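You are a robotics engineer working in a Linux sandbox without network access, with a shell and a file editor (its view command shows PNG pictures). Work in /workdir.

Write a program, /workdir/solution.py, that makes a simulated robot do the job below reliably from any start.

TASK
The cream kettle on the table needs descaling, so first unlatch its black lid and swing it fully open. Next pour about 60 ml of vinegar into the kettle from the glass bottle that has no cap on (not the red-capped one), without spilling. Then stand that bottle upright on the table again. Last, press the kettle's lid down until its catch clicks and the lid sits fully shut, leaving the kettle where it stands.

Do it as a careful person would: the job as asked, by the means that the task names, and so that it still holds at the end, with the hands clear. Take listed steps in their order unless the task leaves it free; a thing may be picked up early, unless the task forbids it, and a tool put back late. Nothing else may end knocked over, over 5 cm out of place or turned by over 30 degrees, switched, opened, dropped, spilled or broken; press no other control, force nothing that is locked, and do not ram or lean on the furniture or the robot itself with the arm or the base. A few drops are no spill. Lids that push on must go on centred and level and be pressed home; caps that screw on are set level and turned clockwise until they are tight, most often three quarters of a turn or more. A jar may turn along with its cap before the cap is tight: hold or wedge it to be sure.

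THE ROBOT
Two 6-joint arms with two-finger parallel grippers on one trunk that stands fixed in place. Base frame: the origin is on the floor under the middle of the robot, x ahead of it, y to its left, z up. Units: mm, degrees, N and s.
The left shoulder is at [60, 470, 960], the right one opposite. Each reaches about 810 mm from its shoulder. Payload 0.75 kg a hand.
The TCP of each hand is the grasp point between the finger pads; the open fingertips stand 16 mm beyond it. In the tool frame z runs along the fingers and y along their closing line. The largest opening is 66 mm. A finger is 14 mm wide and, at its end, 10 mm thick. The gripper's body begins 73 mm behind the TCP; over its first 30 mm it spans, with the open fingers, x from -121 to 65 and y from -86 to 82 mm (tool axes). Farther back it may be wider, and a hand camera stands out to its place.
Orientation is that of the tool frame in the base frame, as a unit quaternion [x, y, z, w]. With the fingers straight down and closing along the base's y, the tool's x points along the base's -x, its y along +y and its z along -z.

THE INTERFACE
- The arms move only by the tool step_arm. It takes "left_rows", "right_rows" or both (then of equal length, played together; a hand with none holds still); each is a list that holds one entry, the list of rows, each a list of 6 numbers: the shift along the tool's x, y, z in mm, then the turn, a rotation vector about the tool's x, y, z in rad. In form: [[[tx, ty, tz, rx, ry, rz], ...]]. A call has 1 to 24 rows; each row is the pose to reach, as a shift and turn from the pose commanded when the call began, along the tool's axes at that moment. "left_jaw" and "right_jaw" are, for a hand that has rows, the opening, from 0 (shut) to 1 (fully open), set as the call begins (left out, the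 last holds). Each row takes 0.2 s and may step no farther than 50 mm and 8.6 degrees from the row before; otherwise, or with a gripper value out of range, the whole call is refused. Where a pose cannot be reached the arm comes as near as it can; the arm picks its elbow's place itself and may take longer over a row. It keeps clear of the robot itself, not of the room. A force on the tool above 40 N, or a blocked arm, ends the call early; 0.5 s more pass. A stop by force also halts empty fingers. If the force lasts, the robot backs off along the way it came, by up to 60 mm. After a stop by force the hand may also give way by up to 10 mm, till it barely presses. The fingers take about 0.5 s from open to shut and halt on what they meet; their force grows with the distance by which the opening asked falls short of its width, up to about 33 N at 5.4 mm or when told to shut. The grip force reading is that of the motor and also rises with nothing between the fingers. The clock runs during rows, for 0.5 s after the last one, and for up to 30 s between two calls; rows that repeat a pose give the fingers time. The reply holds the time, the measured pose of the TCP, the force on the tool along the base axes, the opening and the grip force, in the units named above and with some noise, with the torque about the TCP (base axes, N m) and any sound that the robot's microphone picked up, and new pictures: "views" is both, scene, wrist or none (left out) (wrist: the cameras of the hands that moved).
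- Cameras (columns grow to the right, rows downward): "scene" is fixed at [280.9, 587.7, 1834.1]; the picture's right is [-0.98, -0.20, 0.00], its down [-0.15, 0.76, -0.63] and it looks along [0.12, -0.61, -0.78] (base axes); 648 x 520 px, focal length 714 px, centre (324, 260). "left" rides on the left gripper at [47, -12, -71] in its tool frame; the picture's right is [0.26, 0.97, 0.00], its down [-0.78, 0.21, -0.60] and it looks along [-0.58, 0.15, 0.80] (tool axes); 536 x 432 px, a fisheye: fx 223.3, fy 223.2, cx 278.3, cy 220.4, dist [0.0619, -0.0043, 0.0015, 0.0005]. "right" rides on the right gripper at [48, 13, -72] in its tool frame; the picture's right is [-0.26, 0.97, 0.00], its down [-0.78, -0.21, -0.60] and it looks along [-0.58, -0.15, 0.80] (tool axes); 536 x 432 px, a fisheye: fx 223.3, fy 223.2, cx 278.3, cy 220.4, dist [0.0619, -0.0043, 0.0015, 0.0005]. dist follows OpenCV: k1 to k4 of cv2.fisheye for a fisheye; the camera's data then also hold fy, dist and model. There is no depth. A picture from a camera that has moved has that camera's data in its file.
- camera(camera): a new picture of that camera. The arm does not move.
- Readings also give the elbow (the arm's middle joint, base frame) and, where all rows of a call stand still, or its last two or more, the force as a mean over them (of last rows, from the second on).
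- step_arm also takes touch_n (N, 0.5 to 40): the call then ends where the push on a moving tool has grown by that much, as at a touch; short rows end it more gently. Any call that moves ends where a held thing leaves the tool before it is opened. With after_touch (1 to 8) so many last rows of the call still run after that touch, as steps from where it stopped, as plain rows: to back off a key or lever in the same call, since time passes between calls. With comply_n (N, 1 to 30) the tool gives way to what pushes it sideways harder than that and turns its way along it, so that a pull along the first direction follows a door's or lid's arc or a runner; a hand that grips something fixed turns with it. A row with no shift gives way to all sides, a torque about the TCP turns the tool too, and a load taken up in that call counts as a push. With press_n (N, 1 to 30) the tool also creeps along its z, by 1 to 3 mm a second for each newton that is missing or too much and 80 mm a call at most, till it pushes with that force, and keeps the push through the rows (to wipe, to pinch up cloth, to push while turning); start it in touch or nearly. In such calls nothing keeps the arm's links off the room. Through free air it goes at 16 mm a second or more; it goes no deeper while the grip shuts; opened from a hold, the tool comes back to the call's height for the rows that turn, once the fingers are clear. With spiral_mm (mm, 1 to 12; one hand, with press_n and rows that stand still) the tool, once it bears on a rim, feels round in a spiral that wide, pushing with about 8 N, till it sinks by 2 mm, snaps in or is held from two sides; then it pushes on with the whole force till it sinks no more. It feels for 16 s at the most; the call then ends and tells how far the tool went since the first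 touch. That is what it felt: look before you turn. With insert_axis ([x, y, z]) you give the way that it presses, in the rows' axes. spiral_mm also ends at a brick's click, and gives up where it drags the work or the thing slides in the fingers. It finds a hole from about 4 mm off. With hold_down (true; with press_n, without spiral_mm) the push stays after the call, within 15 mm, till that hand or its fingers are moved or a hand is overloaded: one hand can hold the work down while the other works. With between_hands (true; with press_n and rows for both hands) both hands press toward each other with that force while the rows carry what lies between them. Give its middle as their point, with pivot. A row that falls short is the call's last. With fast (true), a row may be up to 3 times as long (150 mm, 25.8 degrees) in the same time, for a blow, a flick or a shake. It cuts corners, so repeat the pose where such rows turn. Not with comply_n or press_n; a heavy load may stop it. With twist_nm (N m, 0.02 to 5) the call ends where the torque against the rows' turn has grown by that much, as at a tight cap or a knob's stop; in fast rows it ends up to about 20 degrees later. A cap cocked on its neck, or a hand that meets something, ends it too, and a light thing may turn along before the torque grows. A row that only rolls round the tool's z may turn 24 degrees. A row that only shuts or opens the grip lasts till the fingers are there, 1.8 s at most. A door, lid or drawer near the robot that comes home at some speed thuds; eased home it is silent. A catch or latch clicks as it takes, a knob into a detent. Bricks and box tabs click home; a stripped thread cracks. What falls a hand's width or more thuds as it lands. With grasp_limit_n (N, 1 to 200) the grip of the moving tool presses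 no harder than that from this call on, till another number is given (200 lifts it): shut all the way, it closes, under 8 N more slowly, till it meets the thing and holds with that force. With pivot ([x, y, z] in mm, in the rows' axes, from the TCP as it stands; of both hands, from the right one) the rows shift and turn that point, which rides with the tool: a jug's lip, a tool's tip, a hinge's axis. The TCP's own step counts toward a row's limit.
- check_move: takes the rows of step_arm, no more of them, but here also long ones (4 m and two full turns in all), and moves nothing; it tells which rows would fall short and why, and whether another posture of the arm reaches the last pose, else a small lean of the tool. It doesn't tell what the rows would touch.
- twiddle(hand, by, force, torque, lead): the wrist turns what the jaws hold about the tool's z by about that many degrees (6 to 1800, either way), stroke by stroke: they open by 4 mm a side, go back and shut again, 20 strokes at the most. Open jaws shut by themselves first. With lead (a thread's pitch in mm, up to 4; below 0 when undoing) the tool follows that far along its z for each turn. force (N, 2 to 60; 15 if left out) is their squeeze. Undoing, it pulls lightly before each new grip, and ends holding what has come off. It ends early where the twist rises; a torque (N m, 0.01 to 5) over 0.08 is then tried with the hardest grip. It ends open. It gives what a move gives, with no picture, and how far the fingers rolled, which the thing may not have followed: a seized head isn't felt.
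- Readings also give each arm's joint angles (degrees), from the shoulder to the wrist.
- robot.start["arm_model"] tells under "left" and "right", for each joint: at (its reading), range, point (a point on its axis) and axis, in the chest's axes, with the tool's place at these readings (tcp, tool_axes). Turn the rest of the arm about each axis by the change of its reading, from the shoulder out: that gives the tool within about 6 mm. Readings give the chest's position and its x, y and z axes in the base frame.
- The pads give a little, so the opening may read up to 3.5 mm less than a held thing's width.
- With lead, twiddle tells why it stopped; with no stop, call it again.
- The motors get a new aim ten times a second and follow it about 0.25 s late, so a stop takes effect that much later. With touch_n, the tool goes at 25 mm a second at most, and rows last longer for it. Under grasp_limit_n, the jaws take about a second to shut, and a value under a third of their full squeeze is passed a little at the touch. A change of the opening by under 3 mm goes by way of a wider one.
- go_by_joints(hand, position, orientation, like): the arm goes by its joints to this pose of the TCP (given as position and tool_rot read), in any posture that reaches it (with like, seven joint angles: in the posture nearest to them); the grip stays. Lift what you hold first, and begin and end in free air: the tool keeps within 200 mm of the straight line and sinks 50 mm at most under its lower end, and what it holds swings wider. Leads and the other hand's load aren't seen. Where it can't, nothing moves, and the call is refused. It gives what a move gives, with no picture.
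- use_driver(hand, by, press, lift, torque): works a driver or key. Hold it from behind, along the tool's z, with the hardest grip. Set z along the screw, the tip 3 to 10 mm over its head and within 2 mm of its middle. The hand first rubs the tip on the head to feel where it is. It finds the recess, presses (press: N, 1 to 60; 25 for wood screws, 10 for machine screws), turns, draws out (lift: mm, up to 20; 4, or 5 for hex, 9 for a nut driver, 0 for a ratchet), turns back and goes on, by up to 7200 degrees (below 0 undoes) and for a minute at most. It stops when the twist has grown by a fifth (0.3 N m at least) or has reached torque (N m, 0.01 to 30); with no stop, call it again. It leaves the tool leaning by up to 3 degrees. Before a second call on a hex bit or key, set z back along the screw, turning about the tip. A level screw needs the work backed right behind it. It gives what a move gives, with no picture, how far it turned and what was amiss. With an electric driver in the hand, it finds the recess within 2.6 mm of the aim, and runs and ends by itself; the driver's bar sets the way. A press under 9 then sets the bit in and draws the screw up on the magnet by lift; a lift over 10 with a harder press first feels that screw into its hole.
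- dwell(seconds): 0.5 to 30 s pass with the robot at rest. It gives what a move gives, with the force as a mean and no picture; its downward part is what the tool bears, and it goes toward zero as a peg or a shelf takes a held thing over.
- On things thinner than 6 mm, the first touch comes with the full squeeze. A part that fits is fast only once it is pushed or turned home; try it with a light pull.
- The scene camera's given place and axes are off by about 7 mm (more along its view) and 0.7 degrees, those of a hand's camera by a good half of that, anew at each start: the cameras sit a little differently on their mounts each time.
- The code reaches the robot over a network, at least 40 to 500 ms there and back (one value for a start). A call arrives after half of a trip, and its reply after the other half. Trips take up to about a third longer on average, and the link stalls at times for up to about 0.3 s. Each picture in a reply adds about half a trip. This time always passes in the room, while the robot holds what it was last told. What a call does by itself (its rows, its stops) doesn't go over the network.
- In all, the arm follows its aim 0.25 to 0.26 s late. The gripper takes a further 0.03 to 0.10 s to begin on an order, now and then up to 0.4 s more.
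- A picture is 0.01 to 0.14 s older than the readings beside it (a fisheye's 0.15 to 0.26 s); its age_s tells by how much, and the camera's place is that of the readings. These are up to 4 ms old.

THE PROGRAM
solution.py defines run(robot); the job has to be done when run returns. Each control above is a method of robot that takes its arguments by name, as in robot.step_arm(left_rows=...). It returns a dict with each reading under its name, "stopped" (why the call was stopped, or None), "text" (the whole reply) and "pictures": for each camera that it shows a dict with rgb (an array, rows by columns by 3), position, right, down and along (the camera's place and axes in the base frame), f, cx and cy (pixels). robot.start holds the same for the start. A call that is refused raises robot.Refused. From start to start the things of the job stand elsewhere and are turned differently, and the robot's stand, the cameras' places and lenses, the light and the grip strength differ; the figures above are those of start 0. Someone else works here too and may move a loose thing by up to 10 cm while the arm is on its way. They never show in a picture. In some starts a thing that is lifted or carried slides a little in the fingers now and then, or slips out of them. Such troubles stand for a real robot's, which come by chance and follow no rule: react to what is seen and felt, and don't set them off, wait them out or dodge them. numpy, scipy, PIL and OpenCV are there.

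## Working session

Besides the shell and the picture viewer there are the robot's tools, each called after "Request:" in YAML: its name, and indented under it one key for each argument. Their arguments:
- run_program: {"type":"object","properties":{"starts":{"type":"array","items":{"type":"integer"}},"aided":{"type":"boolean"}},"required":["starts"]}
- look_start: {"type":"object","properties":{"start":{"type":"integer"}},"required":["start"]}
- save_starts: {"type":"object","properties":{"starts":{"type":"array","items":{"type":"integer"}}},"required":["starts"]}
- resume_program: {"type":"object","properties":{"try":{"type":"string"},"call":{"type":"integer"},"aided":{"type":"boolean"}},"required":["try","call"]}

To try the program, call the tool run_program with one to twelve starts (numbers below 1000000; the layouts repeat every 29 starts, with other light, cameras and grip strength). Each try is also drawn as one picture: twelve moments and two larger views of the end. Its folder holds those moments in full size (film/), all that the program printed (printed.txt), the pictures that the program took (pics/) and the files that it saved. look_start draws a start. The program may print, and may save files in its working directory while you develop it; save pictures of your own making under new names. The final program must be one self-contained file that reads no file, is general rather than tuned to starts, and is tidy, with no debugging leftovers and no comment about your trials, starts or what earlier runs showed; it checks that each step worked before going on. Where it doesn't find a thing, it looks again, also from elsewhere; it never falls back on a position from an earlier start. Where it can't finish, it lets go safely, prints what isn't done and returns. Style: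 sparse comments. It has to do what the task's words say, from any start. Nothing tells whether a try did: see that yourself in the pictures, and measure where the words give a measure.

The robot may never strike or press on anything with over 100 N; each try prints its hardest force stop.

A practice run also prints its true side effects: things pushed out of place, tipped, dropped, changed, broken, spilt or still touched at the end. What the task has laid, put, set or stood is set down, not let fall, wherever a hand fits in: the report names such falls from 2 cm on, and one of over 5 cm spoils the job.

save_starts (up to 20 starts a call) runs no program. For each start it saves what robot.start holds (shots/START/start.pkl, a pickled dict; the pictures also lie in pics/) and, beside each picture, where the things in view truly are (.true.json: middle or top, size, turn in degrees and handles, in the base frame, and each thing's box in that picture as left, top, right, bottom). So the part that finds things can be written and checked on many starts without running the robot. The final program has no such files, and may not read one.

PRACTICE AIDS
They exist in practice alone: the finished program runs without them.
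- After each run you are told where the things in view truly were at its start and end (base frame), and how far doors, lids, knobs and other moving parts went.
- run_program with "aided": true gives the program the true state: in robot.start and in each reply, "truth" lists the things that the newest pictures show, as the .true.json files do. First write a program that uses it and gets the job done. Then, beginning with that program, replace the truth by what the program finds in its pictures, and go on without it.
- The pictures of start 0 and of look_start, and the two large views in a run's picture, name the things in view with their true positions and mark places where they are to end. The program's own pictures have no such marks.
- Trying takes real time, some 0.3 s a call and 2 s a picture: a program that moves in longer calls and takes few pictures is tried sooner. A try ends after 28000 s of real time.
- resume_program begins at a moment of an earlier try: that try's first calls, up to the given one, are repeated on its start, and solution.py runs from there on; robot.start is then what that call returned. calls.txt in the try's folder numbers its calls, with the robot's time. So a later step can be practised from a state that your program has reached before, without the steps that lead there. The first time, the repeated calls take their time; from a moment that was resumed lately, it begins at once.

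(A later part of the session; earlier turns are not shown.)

```bash
cd /workdir; cat src/f_world.py src/g_plan.py work/dev.py; cat work/u2.py work/p.sh
```

```text
# ---- Keeping clear ----

def block(lo, hi, step=20):
    axes = [np.linspace(a, b, math.ceil((b - a) / step) + 1) for a, b in zip(lo, hi)]
    P = np.stack(np.meshgrid(*axes, indexing='ij'), -1).reshape(-1, 3)
    return P[((P == lo) | (P == hi)).sum(1) > 1]


def balls(points, radius=0.0):
    return np.column_stack([points, np.broadcast_to(radius, len(points))])


def carried(T, S):
    return balls(apply(T, S[:, :3]), S[:, 3])


def finger_balls(opening):
    return balls([[3 + k * (5.2 + 0.3 * (16 - max(z, -40))), s * (opening / 2 + out * (6 + 0.3 * (16 - z))), z]
                  for z in (16, 4, -10, -25, -40, -60) for k in (-1, 1) for s in (-1, 1) for out in (0, 1)])


PALM = balls(np.vstack([block((-30, -86, -103), (30, 86, -73)), block((30, -30, -100), (65, 30, -64)),
                        block((-121, -22, -125), (-75, 22, -76)), block((-75, -14, -135), (-30, 14, -100))]))
OPEN_FINGERS = finger_balls(66)
POT = np.array([[0, 79], [30, 79], [190, 60], [196, 60.0]])
DOME = np.array([[194, 59], [199, 58], [204.5, 45], [207.6, 30], [209, 15.0]])
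GLASS = np.array([[0, 29], [105, 29], [150, 14], [183, 16.0]])
GLASS_BALLS = balls(np.outer([15, 45, 75, 100, 125, 150, 171], UP), [31, 31, 31, 30, 25, 16, 17])


def to_plate(P):
    return np.maximum(to_revolved(P, DOME), -43 - P[:, 0])


def limbs(side, q):
    """The tool's pose, and balls round the upper arm, the forearm and the wrist."""
    T, elbow, wrist = forward(side, q)
    chain = [np.linspace(SHOULDER[side], elbow, 6)[1:], np.linspace(elbow, wrist, 8)[1:],
             apply(T, [[0, 0, -165], [0, 0, -130]])]
    return T, balls(np.vstack(chain), 42.0)


def bare_arm(side, q):
    T, links = limbs(side, q)
    return np.vstack([links, carried(T, PALM[::3]), carried(T, OPEN_FINGERS[::3])])


def between(S, others):
    return (cdist(S[:, :3], others[:, :3]) - S[:, 3:] - others[:, 3]).min()


def to_pot(P):
    handle = to_polyline(P, [[55, 0, 180], [108, 0, 177], [121, 0, 160], [126, 0, 65], [107, 0, 45], [75, 0, 37]]) - 13
    spout = to_polyline(P, [[-45, -25, 186], [-73, 0, 188], [-45, 25, 186]]) - 9
    switch = to_polyline(P, [[35, -66, 22], [56, -106, 22]]) - 18
    return np.min([to_revolved(P, POT), handle, spout, switch], 0)


class Thing:
    """place is where it stands; seen is where the readings of the arm that last looked put it."""

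    def __init__(self, shape, setting):
        self.shape, self.setting = shape, setting
        self.place = self.seen = shift(2000, 0, TABLE)


class World:
    def __init__(self, lenses):
        self.kettle, self.bottle = Thing(Kettle, 0.0), Thing(Bottle, FULL)
        self.lenses, self.holder, self.load = lenses, None, None

    def room(self, S, lid=None, ignore=''):
        """The least distance from these balls to the table, the clutter at its back and the things."""
        P, far = S[:, :3], max(self.kettle.place[0, 3], self.bottle.place[0, 3]) + 130
        d = [P[:, 2] - TABLE - 15 * (P[:, 0] < 220), np.maximum(far - P[:, 0], P[:, 2] - TABLE - 130), P[:, 0] + 100]
        if not self.holder and ignore != 'bottle':
            d.append(to_revolved(apply(inv(self.bottle.place), P), GLASS))
        d, P = np.min(d, 0), apply(inv(self.kettle.place), P)
        near = np.linalg.norm(P - [20, 0, 160], axis=1) < 260
        if near.any():
            on_lid = apply(inv(lid_frame(self.kettle.setting if lid is None else lid)), P[near])
            lid_parts = [to_plate(on_lid), np.linalg.norm(on_lid - KNOB, axis=1) - 12] if ignore != 'lid' else []
            d[near] = np.min([d[near], to_pot(P[near])] + lid_parts, 0)
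        return (d - S[:, 3]).min()

    def whole_arm(self, side, q):
        load = [carried(forward(side, q)[0] @ self.load, GLASS_BALLS + [0, 0, 0, 10])] if self.holder == side else []
        return np.vstack([bare_arm(side, q)] + load)

    def arm_room(self, side, q, others=None, lid=None, fingers=True):
        """The room round an arm and its load."""
        T, links = limbs(side, q)
        palm = carried(T, PALM)
        S = [links, palm] + [carried(T, OPEN_FINGERS)] * fingers
        if self.holder == side:
            S.append(carried(T @ self.load, GLASS_BALLS))
        S, own = np.vstack(S), between(palm, links[:11]) + 15
        return min(self.room(S, lid), own if own < 15 else 200, 200 if others is None else between(S, others) - 15)


# ---- Planning ----

REACH, SWING = 598.0, 85.0
KNOB_OPENING, GRIP_HEIGHT = 48.0, 85.0


def leaned(side, T, reach=REACH):
    """The pose, turned about the fingertips as far as it takes to bring the wrist within reach."""
    tip, length = apply(T, [0, 0, 9]), HAND + 9
    way = SHOULDER[side] - tip
    allowed = (way @ way + length ** 2 - reach ** 2) / (2 * np.linalg.norm(way) * length)
    over = math.degrees(math.acos(np.clip(-T[:3, 2] @ norm(way), -1, 1)) - math.acos(np.clip(allowed, -1, 1)))
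    return T if over <= 0 else pose(p=tip) @ pose(turn(np.cross(way, T[:3, 2]), over)) @ pose(p=-tip) @ T


def tracks(side, path):
    """The ways in which an arm can follow a path, each with a cost for coming near its limits."""
    for q in postures(side, path[0], 2):
        qs = follow(side, path, q, 2, 45)
        if qs is not None:
            spare, bend = min((qs - LOW).min(), (HIGH - qs).min()), np.abs(qs[:, 4]).min()
            yield qs, max(0, 12 - spare) * 1.5 + max(0, 20 - bend) + np.abs(np.diff(qs, axis=0)).max() / 10


def cheapest(options, judge, enough=12):
    """Options come with a least cost; judge yields (further cost, plan) pairs. Returns (cost, plan) or None."""
    best, found = None, 0
    for cost, option in sorted(options, key=lambda o: o[0]):
        if best and (cost >= best[0] or found >= enough):
            break
        for more, plan in judge(option):
            found += 1
            if not best or cost + more < best[0]:
                best = cost + more, plan
    return best


def route(world, side, q0, q1, others, wanted=45.0):
    """Corners of a free way between two postures. A held bottle stays about upright."""
    ends = [(forward(side, q)[0], world.arm_room(side, q, others) - 3) for q in (q0, q1)]

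    def free(corners, wanted):
        qs = timed(corners)
        for i in np.argsort(np.abs(np.arange(len(qs)) - len(qs) / 2) % 4, kind='stable'):
            T = forward(side, qs[i])[0]
            if world.holder == side and (T @ world.load)[2, 2] < min(0.8, (ends[0][0] @ world.load)[2, 2] - 0.03):
                return False
            if world.arm_room(side, qs[i], others) < min([wanted] + [room + 0.2 * gap(T, E)[0] for E, room in ends]):
                return False
        return True

    def raised(q, mm):
        near = postures(side, leaned(side, shift(0, 0, mm) @ forward(side, q)[0], 580))
        return [nearest(near, q)] if near else []

    rng = np.random.default_rng(0)
    ways = [[q0, q1]] + [[q0] + raised(q0, a) + raised(q1, b) + [q1] for a in (0, 50, 100, 170) for b in (0, 50, 100, 170)]
    for _ in range(250):
        scatter = rng.uniform(0.3, 1.3) * np.array([18, 18, 22, 35, 30, 35])
        vias = [q0 + u * (q1 - q0) + rng.normal(size=6) * scatter - [0, 8, 0, 0, 0, 0]
                for u in np.sort(rng.uniform(size=rng.integers(1, 3)))]
        ways.append([q0] + [np.clip(q, LOW + [8, 8, 25, 8, 8, 8], HIGH - 8) for q in vias] + [q1])
    ways = sorted((way for way in ways if all(abs(q[4]) > 10 for q in way[1:-1])), key=lambda way: len(timed(way)))
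    for share in (1.0, 0.6):
        for corners in ways:
            if free(corners, wanted * share):
                return corners
    raise Trouble('no free way for the %s arm' % side)


def knob_grasp(azimuth, dip, roll):
    return pose(tool_axes(azimuth, dip, roll), KNOB) @ shift(-3, 0, -9)


def at_knob(side, K, grasp, lid, back=0.0, reach=REACH):
    return leaned(side, leaned(side, K @ lid_frame(lid) @ grasp, reach) @ shift(0, 0, -back), reach)


def plan_lid(world, start, avoid, choices=None):
    """Which arm takes the knob, and how: (cost, (side, (azimuth, dip, roll), posture 80 mm short of it))."""
    K, end = world.kettle.place, SWING if start < 40 else 0.0
    stages = [(start, 80), (start, 35)] + [(a, 0) for a in np.linspace(start, end, 8)] + [(end, 35), (end, 70)]
    fingers = finger_balls(26)
    options = []
    for side, how in choices or [(side, (azimuth, dip, roll)) for side in SHOULDER for azimuth in range(0, 360, 10)
                                 for dip in (15, 20, 25, 30, 40, 50, 60, 70, 80, 90) for roll in (0, 180)]:
        G = knob_grasp(*how)
        lean = max(gap(K @ lid_frame(a) @ G, at_knob(side, K, G, a, 0, REACH - 12))[1] for a in (0, SWING / 2, SWING))
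        if lean < 28:
            options.append((lean + max(0, 40 - how[1]) * 0.2 + 6 * (how[1] < 50 and how[2] == 0), (side, how)))

    def judge(option):
        side, G = option[0], knob_grasp(*option[1])
        path = [at_knob(side, K, G, lid, back, REACH - 12) for lid, back in stages]
        tried = sum(np.linalg.norm(path[0][:3, 3] - place) < 30 for place in avoid)
        for qs, cost in tracks(side, path):
            room = over_lid = 200
            for (lid, _), T, q in zip(stages, path, qs):
                room = min(room, world.arm_room(side, q, lid=lid, fingers=False),
                           world.room(carried(T, OPEN_FINGERS), lid, 'lid'))
                over_lid = min(over_lid, to_plate(apply(inv(K @ lid_frame(lid)) @ T, fingers[:, :3])).min())
                if room < 7 or over_lid < -3:
                    break
            else:
                yield cost + max(0, 20 - room) + 2 * max(0, 3 - over_lid) + 12 * tried, (*option, qs[0])

    return cheapest(options, judge, 60)


def at_bottle(B, azimuth, back=0.0):
    return B @ pose(tool_axes(azimuth - bearing(B[:3, 0]), 10), [0, 0, GRIP_HEIGHT]) @ shift(-3, 0, 4 - back)


def plan_pick(world, side):
    """(cost, (azimuth, posture 100 mm short of the bottle))."""
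    B = world.bottle.place
    ahead = bearing(B[:3, 3] - SHOULDER[side])

    def judge(azimuth):
        path = [shift(0, 0, up) @ at_bottle(B, azimuth, back) for up, back in ((0, 100), (0, 65), (0, 30), (0, 0), (40, 0), (80, 0))]
        if all(leaned(side, T, REACH - 15) is T for T in path):
            for qs, cost in tracks(side, path):
                arms = [np.vstack([links, carried(T, PALM), carried(T, OPEN_FINGERS)]) for T, links in (limbs(side, q) for q in qs)]
                room = min(world.room(S, ignore='bottle') for S in arms)
                if room > 8:
                    yield cost + max(0, 30 - room) + abs(qs[3, 3]) / 20, (azimuth, qs[0])

    return cheapest([(abs(off) / 10, ahead + off) for off in range(-80, 81, 10)], judge, 40)


def pouring(K, load, how, tilt):
    """The tool's pose for a tilt of the bottle. It lies on that side of the kettle, at that height, spun so far."""
    side, spin, height = how
    own = load @ pose(turn(UP, bearing(inv(load)[:3, 2]) - spin))
    away = max(0.0, 1 - tilt / 70)
    middle = heading(side) * (20 + 183 - GRIP_HEIGHT + 35 * away) + UP * (height + 20 * away)
    return K @ pose(turn(UP, side) @ turn(Y, -tilt), middle) @ shift(0, 0, -GRIP_HEIGHT) @ inv(own)


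def plan_pour(world, side, like):
    """(cost, (how, postures from upright to tipped)); low pours from a level hand and a bent arm cost least."""
    K, load, tilts = world.kettle.place, world.load, (0, 15, 30, 45, 60, 75, 92)
    hand = np.vstack([PALM, OPEN_FINGERS, carried(load, GLASS_BALLS), balls([[0, 0, -130], [0, 0, -165], [0, 0, -200]], 42)])
    options = [(0.3 * (height - 240) + 0.3 * abs(abs(spin) - 90), (at, spin, height)) for at in range(0, 360, 10)
               for spin in (-120, -105, -90, -75, 75, 90, 105, 120) for height in range(240, 361, 10)]

    def judge(how):
        last = pouring(K, load, how, tilts[-1])
        if leaned(side, last, REACH - 15) is not last or world.room(carried(last, hand)) < 16:
            return
        path = [pouring(K, load, how, tilt) for tilt in tilts]
        if all(leaned(side, T, REACH - 15) is T for T in path):
            for qs, cost in tracks(side, path):
                room = min(min(world.arm_room(side, q) for q in qs), min(world.room(carried(T, hand)) for T in path))
                if room >= 16:
                    strain = max(0, 62 - qs[:, 2].min()) + np.abs(qs[0] - like).sum() / 150
                    yield cost + 0.8 * max(0, 24 - room) + strain, (how, qs)

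    return cheapest(options, judge, 80)


def plan_view(world, side, sights, frame, others, distance, elevation, azimuths, avoid, like=np.zeros(6)):
    """A posture from which a hand has a free line to the sights, and has them and the frame in its picture.
    The azimuths, from the sights to the camera, come with their costs; avoid lists hand places that saw badly."""
    frame, lens = np.vstack([sights, frame]), world.lenses[side]
    target = (frame.min(0) + frame.max(0)) / 2
    between_fingers = turn(X, -7 * np.sign(lens.mount[1, 3]))

    def judge(option):
        azimuth, rise, aside, roll = option
        R = tool_axes(azimuth + 180, rise, roll)
        eye = target - distance * R[:, 2]
        T = pose(R @ between_fingers @ turn(Y, aside), eye) @ shift(*-lens.mount[:3, 3])
        cut = 1 - lens.shows(lens.pixels(apply(inv(T @ lens.mount), frame))).mean()
        for q in postures(side, T, 6) if cut < 0.3 and leaned(side, T) is T else []:
            room = world.arm_room(side, q, others)
            if room > 35:
                rays = np.linspace(sights, eye, 16)[2:-2].transpose(1, 0, 2)
                hidden = np.mean([min(world.room(balls(ray)), between(balls(ray), others) - 10) < 0 for ray in rays])
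                strain = np.abs(q - like)[3::2].sum() / 60 + 0.5 * max(0, 15 - abs(q[4]))
                tried = sum(np.linalg.norm(T[:3, 3] - place) < 80 for place in avoid)
                yield 40 * (hidden + cut) + 0.3 * max(0, 55 - room) + strain + 12 * tried, q

    return cheapest([(cost + 0.3 * abs(off) + abs(aside - 9) / 8, (azimuth, elevation + off, aside, roll))
                     for cost, azimuth in azimuths for off in (-14, -7, 0, 7, 14) for aside in (1, 9, 17)
                     for roll in (0, 90, 180, -90)], judge, 60)


def bottle_frame(B):
    """Points round a bottle, with room for its being elsewhere than read."""
    return apply(B, np.vstack([circle(50, -20, 6)[0], circle(55, 105, 6)[0], circle(40, 200, 6)[0]]))


def plan_overlook(world, side, azimuth, q, others, avoid):
    """A posture from which the hand that is to take the bottle looks down on it."""
    B = world.bottle.place
    return plan_view(world, side, apply(B, [[0, 0, 185]]), bottle_frame(B), others, 250, 46,
                     [(abs(off) / 15, azimuth + 180 + off) for off in range(-60, 61, 15)], avoid, q)


def plan_watch(world, side, watcher, how, qs, avoid):
    """A posture from which the other hand sees the bottle and the kettle together all through a pour."""
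    K = world.kettle.place
    upright, tipped = (pouring(K, world.load, how, tilt) @ world.load for tilt in (0, 77))
    sights = np.vstack([apply(tipped, np.outer([20, 110, 140, 165, 183], UP)), apply(K, [[0, 0, 215]])])
    frame = np.vstack([bottle_frame(upright)[6::2], bottle_frame(tipped)[6:],
                       apply(K, circle(60, 190, 6)[0]), apply(K @ lid_frame(OPEN), [KNOB, [-40, 0, 197]])])
    return plan_view(world, watcher, sights, frame, np.vstack([bare_arm(side, q) for q in qs[::2]]), 310, 28,
                     [(0, azimuth) for azimuth in range(0, 360, 15)], avoid)


def plan_gauge(world, side, watcher, avoid):
    """(cost, (posture that holds the bottle up, posture from which the other hand looks at the vinegar))."""
    sign = 1 if side == 'right' else -1

    def judge(option):
        place, azimuth = option
        B = pose(turn(UP, azimuth - bearing(inv(world.load)[:3, 2])), place)
        T = B @ inv(world.load)
        for q in postures(side, T, 6) if leaned(side, T) is T else []:
            if world.arm_room(side, q) > 35 and abs(q[4]) > 12 and abs(q[3]) < 100:
                view = plan_view(world, watcher, apply(B, circle(12, 62, 4)[0]), bottle_frame(B), bare_arm(side, q),
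                                 220, 35, [(abs(off - 15) / 6, azimuth + sign * off) for off in range(0, 61, 15)], avoid)
                if view:
                    yield view[0], (q, view[1])

    return cheapest([(abs(x - 400) / 40 + abs(y - 150) / 30 + abs(z - 160) / 40, (np.array([x, -sign * y, TABLE + z]), sign * azimuth))
                     for x in (260, 330, 400, 470) for y in (90, 150, 210, 270) for z in (110, 160, 210, 260)
                     for azimuth in (35, 55, 75)], judge, 6)


import pickle, time
np.set_printoptions(suppress=True, linewidth=220)
LOG, SHOTS, CLOCK, FITS = [], [], [0], []
def trace(*a, quiet=False):
    quiet or print('#%d %ds' % (len(LOG), CLOCK[0]), *a, flush=True)
def truth(name):
    for _, _, r in LOG[::-1]:
        for t in r.get('truth') or []:
            if t['name'] == name:
                return t
    return {}
COL=[(0,0,255),(0,200,0),(255,0,255),(255,128,0)]
def show(fit, text='', level=None):
    if not fit: return
    if level: fit=copy.copy(fit); fit.setting0=level
    v=fit.view; E=moved(fit.in_camera(fit.x),fit.outline()); uv,n=v.project(E); ok=v.shows(uv)
    im=(255*(v.rgb[:,:,::-1]/255.)**.75).astype(np.uint8); lo=np.array([0,0]); uv,n,E=uv[ok],n[ok],E[ok]
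    if len(uv):
        lo=np.maximum(uv.min(0)-15,0).astype(int); hi=np.minimum(uv.max(0)+15,im.shape[1::-1]).astype(int); im=im[lo[1]:hi[1],lo[0]:hi[0]]
    sc=400/max(im.shape[:2]); im=cv2.resize(im,None,fx=sc,fy=sc,interpolation=cv2.INTER_CUBIC)
    for p,m,k in zip((uv-lo+.5)*sc-.5,n,E[:,KIND]):
        t=np.array([-m[1],m[0]])*2.2
        cv2.line(im,tuple(((p-t)*16).astype(int)),tuple(((p+t)*16).astype(int)),COL[int(k)],1,cv2.LINE_AA,4)
    im=cv2.copyMakeBorder(im,0,max(0,400-im.shape[0]),0,max(0,400-im.shape[1]),0)[:400,:400].copy()
    cv2.putText(im,'%d %s %.2f %.1f'%(len(LOG),text,fit.merit,fit.setting),(4,18),0,0.6,(0,0,255),2,cv2.LINE_AA)
    SHOTS.append(im); FITS.append(dict(call=len(LOG)-1, tag=text, shape=fit.shape.__name__, body=v.body, mount=v.mount, start=fit.start, setting0=fit.setting0, spread=fit.spread, x=fit.x, merit=fit.merit, usable=np.packbits(v.usable), fisheye=v.dist is not None))
    trace('FIT', text, fit.shape.__name__, 'merit %.2f share %.2f support %.0f' % (fit.merit, fit.share, fit.support), 'x', fit.x.round(1), 'setting %.1f' % fit.setting, 'lid', truth('kettle lid').get('now'), truth('kettle').get('centre'), truth('kettle').get('yaw'), truth('kettle').get('tilt'), truth('vinegar bottle').get('centre'), truth('vinegar bottle').get('tilt'))
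class Spy:
    def __init__(self, robot):
        self.robot, self.start, self.Refused = robot, robot.start, robot.Refused
        LOG.append(('start', {}, robot.start))
    def __getattr__(self, name):
        def call(**kw):
            r = getattr(self.robot, name)(**kw)
            LOG.append((name, kw, r)); CLOCK[0] = r.get('clock', CLOCK[0])
            if 'heard' in r['text']: trace('HEARD', [l for l in r['text'].split('\n') if 'heard' in l])
            return r
        return call
def true_tilt():
    t = truth('vinegar bottle')
    if not t: return None
    h = t['foot_top_z'][1] - t['foot_top_z'][0]
    a = np.arange(t['tilt'] - 0.5, t['tilt'] + 0.51, 0.05); r = np.radians(a)
    return t['tilt'], h, round(float(a[np.abs(183 * np.abs(np.cos(r)) + 82 * np.sin(r) - h).argmin()]), 2), t['centre']
_run = run
def run(robot):
    try:
        robot = Spy(robot); _run(robot)
        v = View(robot.camera(camera='scene')['pictures']['scene']); f = find_bottle(v, 56); show(f, 'final'); f and trace('FINAL scene level', round(f.setting, 1), round(f.merit, 2))
    finally:
        slim = lambda r: dict(r, pictures={c: dict(p, rgb=None) for c, p in (r.get('pictures') or {}).items()})
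        pickle.dump(([(m, kw, slim(r)) for m, kw, r in LOG], FITS), open('log.pkl', 'wb'))
        for k in range(0, len(SHOTS), 20):
            ims = SHOTS[k:k + 20]; ims += [ims[0] * 0] * (-len(ims) % 5)
            cv2.imwrite('fits%d.jpg' % (k // 20), np.vstack([np.hstack(ims[i:i + 5]) for i in range(0, len(ims), 5)]))
import json,pickle,sys,glob,time,os
sys.path.insert(0,'/workdir/work')
from mont import mont
for _f in sorted(glob.glob('/workdir/src/[a-y]_*.py')): exec(compile(open(_f).read(),_f,'exec'))
np.set_printoptions(suppress=True, linewidth=200)
def start(i):
    s=pickle.load(open(f'/workdir/shots/{i}/start.pkl','rb')); t={}
    for c in ['left','right','scene']:
        for th in json.load(open(f'/workdir/shots/{i}/pics/000_{c}.true.json'))['things']: t[th['name']]=th
    return s,t
def tool(r,c): return pose(Rotation.from_quat(r[c+'_tool_rot']).as_matrix(),r[c+'_position'])
def gam(im,g=0.55): return (255*(np.clip(im,0,255)/255.)**g).astype(np.uint8)
def kpose(t):
    pv=np.array(t['kettle lid']['pivot'],float); k=np.array(t['kettle']['centre'],float)
    h=heading(t['kettle']['yaw']); p=((pv-58*h)+(k-28*h))/2
    return pose(turn(UP,t['kettle']['yaw']),[p[0],p[1],820])
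def bpose(t): c=t['vinegar bottle']['centre']; return shift(c[0],c[1],820)
COL=[(0,0,255),(0,200,0),(255,0,255),(255,128,0)]
def overlay(fit,size=480,g=0.75,text='',crop=True,pad=12):
    v=fit.view; E=moved(fit.in_camera(fit.x),fit.outline()); uv,n=v.project(E); ok=v.shows(uv)
    im=gam(v.rgb[:,:,::-1],g); lo=np.array([0,0]); uv,n,E=uv[ok],n[ok],E[ok]
    if crop and len(uv):
        lo=np.maximum(uv.min(0)-pad,0).astype(int); hi=np.minimum(uv.max(0)+pad,im.shape[1::-1]).astype(int); im=im[lo[1]:hi[1],lo[0]:hi[0]]
    sc=size/max(im.shape[:2]); im=cv2.resize(im,None,fx=sc,fy=sc,interpolation=cv2.INTER_CUBIC)
    for p,m,k in zip((uv-lo+.5)*sc-.5,n,E[:,KIND]):
        t=np.array([-m[1],m[0]])*2.2
        cv2.line(im,tuple(((p-t)*16).astype(int)),tuple(((p+t)*16).astype(int)),COL[int(k)],1,cv2.LINE_AA,4)
    cv2.putText(im,text,(4,16),0,0.5,(0,0,255),1,cv2.LINE_AA)
    return im
def trace(*a,quiet=False): quiet or print('   ',*a)
def show(*a): pass
from PIL import Image
def load_run(d):
    d='/workdir/runs/'+d if not d.startswith('/') else d
    LOG,FITS=pickle.load(open(d+'/log.pkl','rb'))
    files={}
    for c in ('left','right','scene'):
        fs=sorted(glob.glob(d.replace('/runs/','/data/')+'/*_%s.png'%c)); idx=[i for i,(m,kw,r) in enumerate(LOG) if c in (r.get('pictures') or {})]
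        for i,f in zip(idx,fs): LOG[i][2]['pictures'][c]['file']=f
    return LOG,FITS
def pic_of(LOG,i,c=None):
    ps=LOG[i][2]['pictures']; p=ps[c] if c else list(ps.values())[0]
    return dict(p,rgb=np.array(Image.open(p['file']).convert('RGB')))
def fit_of(LOG,F):
    i=F['call']
    while not LOG[i][2].get('pictures'): i-=1
    v=View(pic_of(LOG,i),F['body'],F['mount']); v.usable=np.unpackbits(F['usable'])[:v.usable.size].reshape(v.usable.shape)
    f=Fit(v,globals()[F['shape']],F['start'],F['setting0'],F['spread'],F['x']); f.merit=F['merit']; return f
def truth_at(LOG,i,name):
    for _,_,r in LOG[i::-1]:
        for t in r.get('truth') or []:
            if t['name']==name: return t
#!/bin/bash
# compact view of a run's print-out
grep -v " run \(left\|right\) " /workdir/runs/$1*/printed.txt | grep -v "^#.*GAUGE\|AIMED\| truth " | sed -e 's/share [0-9.]* //; s/  */ /g; s/\.0,/,/g; s/\.0\]/]/g; s/-0\. /0 /g; s/0\. /0 /g' | cut -c1-${2:-200}
```

```bash
cd /workdir; for s in 1 10 4 5; do echo "=== $s"; grep -E "GAUGED|POURING|level steps|FINAL|Trouble|Done|Not done|AIM tilt|FIT gauge|aim moves|slid|pour plan" runs/015_start$s/printed.txt | cut -c1-190; done; ls runs runs/015_start4
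```

```text
=== 1
Trouble: the lid did not stay open
#99 217s slid 1.5 0.3
#101 224s slid 3.4 1.3
#104 232s level steps 0.071 0.007 1.0
#104 232s FIT gauge Bottle merit 0.65 share 0.66 support 52 x [-8.4  1.7 16.7  0.3 -0.4  0.   0.   0.  -0.   0. ] setting 80.2 lid 82.0 [373.0, 132.0, 918.0] -107.0 0 [407.0, -150.0, 1014.0]
#104 232s GAUGED 80.2 mm, 0.0 ml after tilt None
#104 232s pour plan (280, -90, 350) [ 70.  25.  60.  53.  24. -54.] 3.876805427208481
#110 257s slid 3.1 0.6
#111 257s AIM tilt 2.0 true (2, 186.0, 2.2, [229.0, 172.0, 1188.0])
#111 257s aim moves 15.3 1.7
#115 265s slid 1.8 0.3
#116 265s AIM tilt 54.8 true (55, 155.0, 55.5, [260.0, 173.0, 1184.0])
#116 265s aim moves 4.0 4.1
#119 271s slid 3.2 1.2
#120 271s AIM tilt 77.2 true (77, 103.0, 77.5, [270.0, 173.0, 1176.0])
#120 271s aim moves 0.8 0.2
#122 279s POURING 83.95 read 83.84 true (83, 84.0, 83.5, [269.0, 175.0, 1180.0])
#128 302s slid 2.6 0.4
#131 313s level steps 0.075 0.008 0.93
#131 313s FIT gauge Bottle merit 0.61 share 0.62 support 48 x [-7.6  1.1 19.5  1.  -1.3 -0.   0.   0.  -0.   0. ] setting 77.6 lid 81.9 [373.0, 132.0, 918.0] -107.0 0 [410.0, -152.0, 1017.0]
#131 313s GAUGED 77.6 mm, 6.0 ml after tilt 83.95
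#137 333s slid 1.9 0.2
#138 333s AIM tilt 3.7 true (3, 185.0, 2.5, [227.0, 175.0, 1185.0])
#138 333s aim moves 8.3 0.9
#144 345s slid 2.1 0.8
#145 345s AIM tilt 76.2 true (76, 105.0, 76.5, [270.0, 174.0, 1179.0])
#145 345s aim moves 2.7 0.5
#147 354s POURING 86.6 read 86.81 true (86, 75.0, 86.5, [270.0, 175.0, 1177.0])
#153 377s slid 2.4 0.4
#156 388s level steps 0.064 0.005 0.93
#156 388s FIT gauge Bottle merit 0.63 share 0.63 support 50 x [-7.4  1.  20.2  0.7 -1.3 -0.   0.   0.  -0.   0. ] setting 63.1 lid 81.8 [373.0, 132.0, 918.0] -107.0 0 [412.0, -153.0, 1020.0]
#156 388s GAUGED 63.1 mm, 38.9 ml after tilt 86.59797033446472
#162 409s slid 6.3 3.3
#162 409s slid 0.2 0.1
#163 409s AIM tilt 5.1 true (3, 186.0, 2.5, [227.0, 174.0, 1184.0])
#163 409s aim moves 13.0 2.5
#169 420s slid 5.9 3.4
#169 420s slid 2.1 0.6
#170 420s AIM tilt 75.9 true (75, 105.0, 75.5, [261.0, 170.0, 1180.0])
#170 420s aim moves 8.9 0.9
#172 430s POURING 87.98 read 87.9 true (87, 69.0, 87.5, [269.0, 173.0, 1174.0])
#178 456s slid 3.7 0.5
#178 456s slid 2.4 0.4
#179 456s slid 2.0 0.6
#182 472s level steps 0.056 0.004 0.93
#182 472s FIT gauge Bottle merit 0.62 share 0.62 support 49 x [-9.2 -0.8 17.3  1.4 -1.4  0.   0.   0.  -0.   0. ] setting 55.4 lid 81.8 [373.0, 132.0, 918.0] -107.0 0 [410.0, -149.0, 1016.0]
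#182 472s GAUGED 55.4 mm, 56.5 ml after tilt 87.9825857190801
#185 480s slid 1.3 0.3
#187 484s slid 1.8 0.3
Done; poured about 57 ml.
#248 591s FINAL scene level 55.1 0.61
=== 10
#57 124s slid 1.9 1.0
#59 135s slid 3.7 4.3
#59 135s slid 1.2 0.4
#62 147s slid 2.6 0.7
#65 157s level steps 0.064 0.032 0.47
#65 157s FIT gauge Bottle merit 0.51 share 0.52 support 41 x [-12.7  -2.2   4.3  -0.4   2.3  -0.    0.    0.   -0.    0. ] setting 79.4 lid 82.0 [378.0, 1.0, 918.0] -56.0 0 [402.0, -147.0, 1
#65 157s GAUGED 79.4 mm, 0.0 ml after tilt None
#65 157s pour plan (280, -90, 350) [ 41.   7.  85.  76.  88. -90.] 1.3338409374465245
#70 178s slid 4.0 1.5
#70 178s slid 1.5 0.4
#71 178s AIM tilt 4.2 true (4, 188.0, 3.75, [237.0, -65.0, 1204.0])
#71 178s aim moves 20.7 3.3
#75 187s slid 0.4 0.1
#76 187s AIM tilt 54.6 true (55, 166.0, 55.5, [281.0, -53.0, 1175.0])
#76 187s aim moves 12.1 1.5
#79 194s slid 2.6 1.0
#80 194s AIM tilt 76.2 true (77, 113.0, 77.5, [288.0, -58.0, 1166.0])
#80 194s aim moves 6.1 1.1
#82 202s POURING 83.95 read 83.76 true (85, 91.0, 85.5, [284.0, -60.0, 1169.0])
#87 221s slid 1.1 0.9
#90 232s level steps 0.099 0.02 0.0
#90 232s FIT gauge Bottle merit 0.55 share 0.56 support 44 x [-9.5 -4.6 -4.5  2.2 -1.6  0.  -0.   0.  -0.   0. ] setting 69.1 lid 81.8 [378.0, 1.0, 918.0] -56.0 0 [402.0, -151.0, 1131.0] 3
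#90 232s GAUGED 69.1 mm, 23.4 ml after tilt 83.95
#95 248s slid 1.1 0.4
#96 248s AIM tilt 4.6 true (4, 188.0, 3.75, [237.0, -66.0, 1202.0])
#96 248s aim moves 13.3 0.8
#102 260s slid 2.0 0.8
#103 260s AIM tilt 76.5 true (79, 109.0, 79.5, [285.0, -59.0, 1167.0])
#103 260s aim moves 2.3 1.2
#105 270s POURING 85.73 read 85.9 true (87, 84.0, 87.5, [285.0, -59.0, 1167.0])
#110 286s slid 1.4 1.0
#113 297s level steps 0.106 0.014 0.0
#113 297s FIT gauge Bottle merit 0.53 share 0.54 support 43 x [-9.1 -4.5 -4.8  2.1 -1.5 -0.  -0.   0.  -0.   0. ] setting 55.3 lid 81.8 [378.0, 1.0, 918.0] -56.0 0 [403.0, -149.0, 1132.0] 3
#113 297s GAUGED 55.3 mm, 54.7 ml after tilt 85.73143989176086
#118 313s slid 0.8 0.3
#119 313s AIM tilt 4.9 true (4, 188.0, 3.75, [238.0, -67.0, 1202.0])
#119 313s aim moves 13.4 0.8
#125 326s slid 0.8 0.1
#126 326s AIM tilt 76.1 true (79, 110.0, 79.5, [285.0, -59.0, 1169.0])
#126 326s aim moves 3.1 1.7
#128 334s POURING 85.99 read 85.66 true (87, 84.0, 87.5, [285.0, -59.0, 1168.0])
#133 350s slid 1.6 1.1
#136 360s level steps 0.087 0.01 0.0
#136 360s FIT gauge Bottle merit 0.55 share 0.56 support 44 x [-11.6  -4.9  -5.9   2.4  -2.9  -0.   -0.    0.   -0.    0. ] setting 56.1 lid 81.8 [378.0, 1.0, 918.0] -56.0 0 [402.0, -149.0, 
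#136 360s GAUGED 56.1 mm, 52.9 ml after tilt 85.98910722686261
#141 376s slid 1.3 0.5
#142 376s AIM tilt 4.8 true (4, 188.0, 3.75, [238.0, -67.0, 1204.0])
#142 376s aim moves 13.6 0.8
#148 388s slid 5.9 1.7
#148 388s slid 0.9 0.5
#149 388s AIM tilt 75.3 true (79, 108.0, 79.5, [285.0, -59.0, 1169.0])
#149 388s aim moves 2.6 2.2
#151 398s POURING 86.38 read 86.45 true (90, 76.0, 90.0, [289.0, -60.0, 1170.0])
#156 417s slid 2.6 0.7
#159 427s level steps 0.088 0.004 0.0
#159 427s FIT gauge Bottle merit 0.57 share 0.57 support 45 x [-10.8  -3.5  -2.6   2.2  -1.6  -0.   -0.    0.   -0.    0. ] setting 38.7 lid 81.8 [378.0, 1.0, 918.0] -56.0 0 [402.0, -151.0, 
#159 427s GAUGED 38.7 mm, 92.5 ml after tilt 86.37902653362391
#161 434s slid 2.1 0.6
#163 440s slid 3.5 0.8
#163 440s slid 0.5 0.2
Done; poured about 92 ml.
#217 552s FINAL scene level 55.3 0.64
=== 4
Trouble: the lid did not stay open
Trouble: the lid did not stay open
#151 316s slid 0.9 0.3
#153 327s slid 4.3 1.7
#153 327s slid 0.2 0.1
#155 334s slid 0.3 0.0
#158 343s level steps 0.105 0.021 0.27
#158 343s FIT gauge Bottle merit 0.58 share 0.59 support 47 x [  8.9  -7.2 -14.7  -3.9  -3.8  -0.   -0.   -0.    0.    0. ] setting 84.4 lid 82.0 [389.0, 41.0, 918.0] 55.0 0 [401.0, -159.0, 
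#158 343s GAUGED 84.4 mm, 0.0 ml after tilt None
#158 343s pour plan (270, 90, 240) [ 35.  16. 100. -56. -28.  49.] 1.3480400394486978
#160 353s pour plan (270, 90, 240) [ 37.  17.  98. -48. -23.  43.] 1.3439527485861453
#164 365s slid 2.0 0.2
#165 365s AIM tilt 4.1 true (6, 189.0, 5.5, [504.0, -71.0, 1090.0])
#165 365s aim moves 17.5 4.1
#169 373s slid 3.1 1.3
#170 373s AIM tilt 53.5 true (52, 177.0, 52.15, [482.0, -62.0, 1068.0])
#170 373s aim moves 7.6 1.7
#173 379s slid 5.5 1.2
#173 379s slid 2.4 0.7
#174 379s AIM tilt 76.3 true (76, 124.0, 75.95, [471.0, -53.0, 1059.0])
#174 379s aim moves 4.3 3.0
#176 386s POURING 83.95 read 83.95 true (84, 102.0, 83.55, [468.0, -50.0, 1060.0])
#181 404s slid 2.8 1.2
#183 408s level steps 0.09 0.014 0.27
#183 408s FIT gauge Bottle merit 0.61 share 0.63 support 50 x [  3.2  -4.8 -15.4  -6.2  -5.2  -0.   -0.   -0.   -0.    0. ] setting 81.5 lid 81.9 [389.0, 41.0, 918.0] 55.0 0 [400.0, -160.0, 
#183 408s GAUGED 81.5 mm, 6.5 ml after tilt 83.95
#187 417s slid 1.8 0.7
#188 417s AIM tilt 6.6 true (6, 189.0, 5.5, [504.0, -70.0, 1092.0])
#188 417s aim moves 12.6 1.8
#194 428s slid 2.3 1.1
#195 428s AIM tilt 76.1 true (77, 122.0, 76.65, [469.0, -49.0, 1060.0])
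#195 428s aim moves 3.9 2.1
#197 436s POURING 86.57 read 86.15 true (86, 96.0, 85.55, [470.0, -50.0, 1058.0])
#202 451s slid 2.0 1.9
#204 455s level steps 0.091 0.018 0.33
#204 455s FIT gauge Bottle merit 0.58 share 0.60 support 48 x [  1.9  -4.8 -14.5  -5.9  -7.    0.   -0.    0.   -0.    0. ] setting 67.3 lid 81.9 [389.0, 41.0, 918.0] 55.0 0 [400.0, -156.0, 
#204 455s GAUGED 67.3 mm, 38.8 ml after tilt 86.57266382068659
#208 464s slid 2.4 2.9
#208 464s slid 2.8 0.9
#209 464s AIM tilt 6.4 true (5, 190.0, 5.5, [507.0, -73.0, 1089.0])
#209 464s aim moves 11.8 1.7
#215 475s slid 2.3 0.4
#216 475s AIM tilt 77.3 true (79, 117.0, 78.5, [468.0, -56.0, 1055.0])
#216 475s aim moves 8.7 0.8
#218 484s POURING 87.96 read 87.86 true (89, 84.0, 89.35, [468.0, -56.0, 1053.0])
#223 502s slid 3.1 0.7
#225 507s level steps 0.064 0.011 0.33
#225 507s FIT gauge Bottle merit 0.59 share 0.60 support 48 x [  3.6  -5.  -16.4  -5.7  -4.7   0.   -0.   -0.   -0.    0. ] setting 43.5 lid 81.9 [389.0, 41.0, 918.0] 55.0 0 [402.0, -159.0, 
#225 507s GAUGED 43.5 mm, 92.9 ml after tilt 87.95727920530197
#228 516s slid 2.9 0.8
#230 522s slid 0.9 0.6
Done; poured about 93 ml.
#296 633s FINAL scene level 54.6 0.6
=== 5
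#60 137s slid 1.5 0.3
#62 146s slid 0.9 0.2
#65 155s level steps 0.127 0.011 0.0
#65 155s FIT gauge Bottle merit 0.56 share 0.56 support 44 x [  6.6 -10.    0.3   4.3   0.5  -0.   -0.    0.   -0.    0. ] setting 80.0 lid 81.7 [370.0, 96.0, 918.0] -120.0 0 [392.0, -139.0,
#65 155s GAUGED 80.0 mm, 0.0 ml after tilt None
#65 155s pour plan (290, -105, 340) [ 80.  23.  67. -63.  21.  64.] 3.7332911391664347
#72 185s slid 7.6 1.2
#72 185s slid 2.5 0.8
#73 185s AIM tilt 3.7 true (4, 188.0, 3.75, [225.0, 171.0, 1181.0])
#73 185s aim moves 11.6 4.4
#77 194s slid 3.3 1.0
#78 194s AIM tilt 55.6 true (55, 158.0, 55.5, [264.0, 139.0, 1166.0])
#78 194s aim moves 15.7 1.3
#81 201s slid 3.3 1.1
#82 201s AIM tilt 76.2 true (76, 105.0, 76.5, [272.0, 141.0, 1166.0])
#82 201s aim moves 2.7 1.3
#84 209s POURING 83.95 read 83.99 true (84, 82.0, 84.5, [272.0, 140.0, 1164.0])
#89 232s slid 0.6 0.1
#93 247s level steps 0.114 0.012 0.0
#93 247s FIT gauge Bottle merit 0.60 share 0.61 support 48 x [  8.1 -11.9  -4.2   5.3  -0.2   0.   -0.    0.   -0.    0. ] setting 75.9 lid 81.8 [370.0, 96.0, 918.0] -120.0 0 [396.0, -138.0,
#93 247s GAUGED 75.9 mm, 9.3 ml after tilt 83.95
#100 272s slid 0.7 0.4
#101 272s AIM tilt 5.1 true (5, 189.0, 4.6, [227.0, 168.0, 1179.0])
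#101 272s aim moves 20.6 1.2
#107 285s slid 3.9 1.5
#107 285s slid 4.8 0.8
#107 285s slid 0.5 0.1
#108 285s AIM tilt 73.8 true (78, 99.0, 78.5, [271.0, 137.0, 1147.0])
#108 285s aim moves 12.6 2.5
#110 296s POURING 86.44 read 86.34 true (91, 66.0, 90.5, [290.0, 126.0, 1155.0])
#116 320s slid 2.8 2.2
#116 320s slid 0.7 0.2
#118 327s slid 0.4 0.3
#122 343s level steps 0.087 0.019 0.0
#122 343s FIT gauge Bottle merit 0.54 share 0.56 support 45 x [  6.6 -12.5  -5.1   6.9  -1.6   0.   -0.    0.    0.    0. ] setting 34.6 lid 81.8 [370.0, 96.0, 918.0] -120.0 0 [395.0, -139.0
#122 343s GAUGED 34.6 mm, 103.3 ml after tilt 86.43737795385323
#125 351s slid 0.6 0.4
#127 356s slid 2.0 0.7
Done; poured about 103 ml.
#180 469s FINAL scene level 55.8 0.5
runs:
003_start0
004_start0
005_start9
006_start0
006_start9
007_start9
008_start9
009_start9
010_start9
011_start0
011_start9
012_start1
012_start10
012_start2
012_start3
013_start1
013_start3
014_start10
015_start1
015_start10
015_start4
015_start5

runs/015_start4:
calls.txt
film
film.png
fits0.jpg
fits1.jpg
fits2.jpg
fits3.jpg
fits4.jpg
fits5.jpg
log.pkl
pics
printed.txt
solution.py
```

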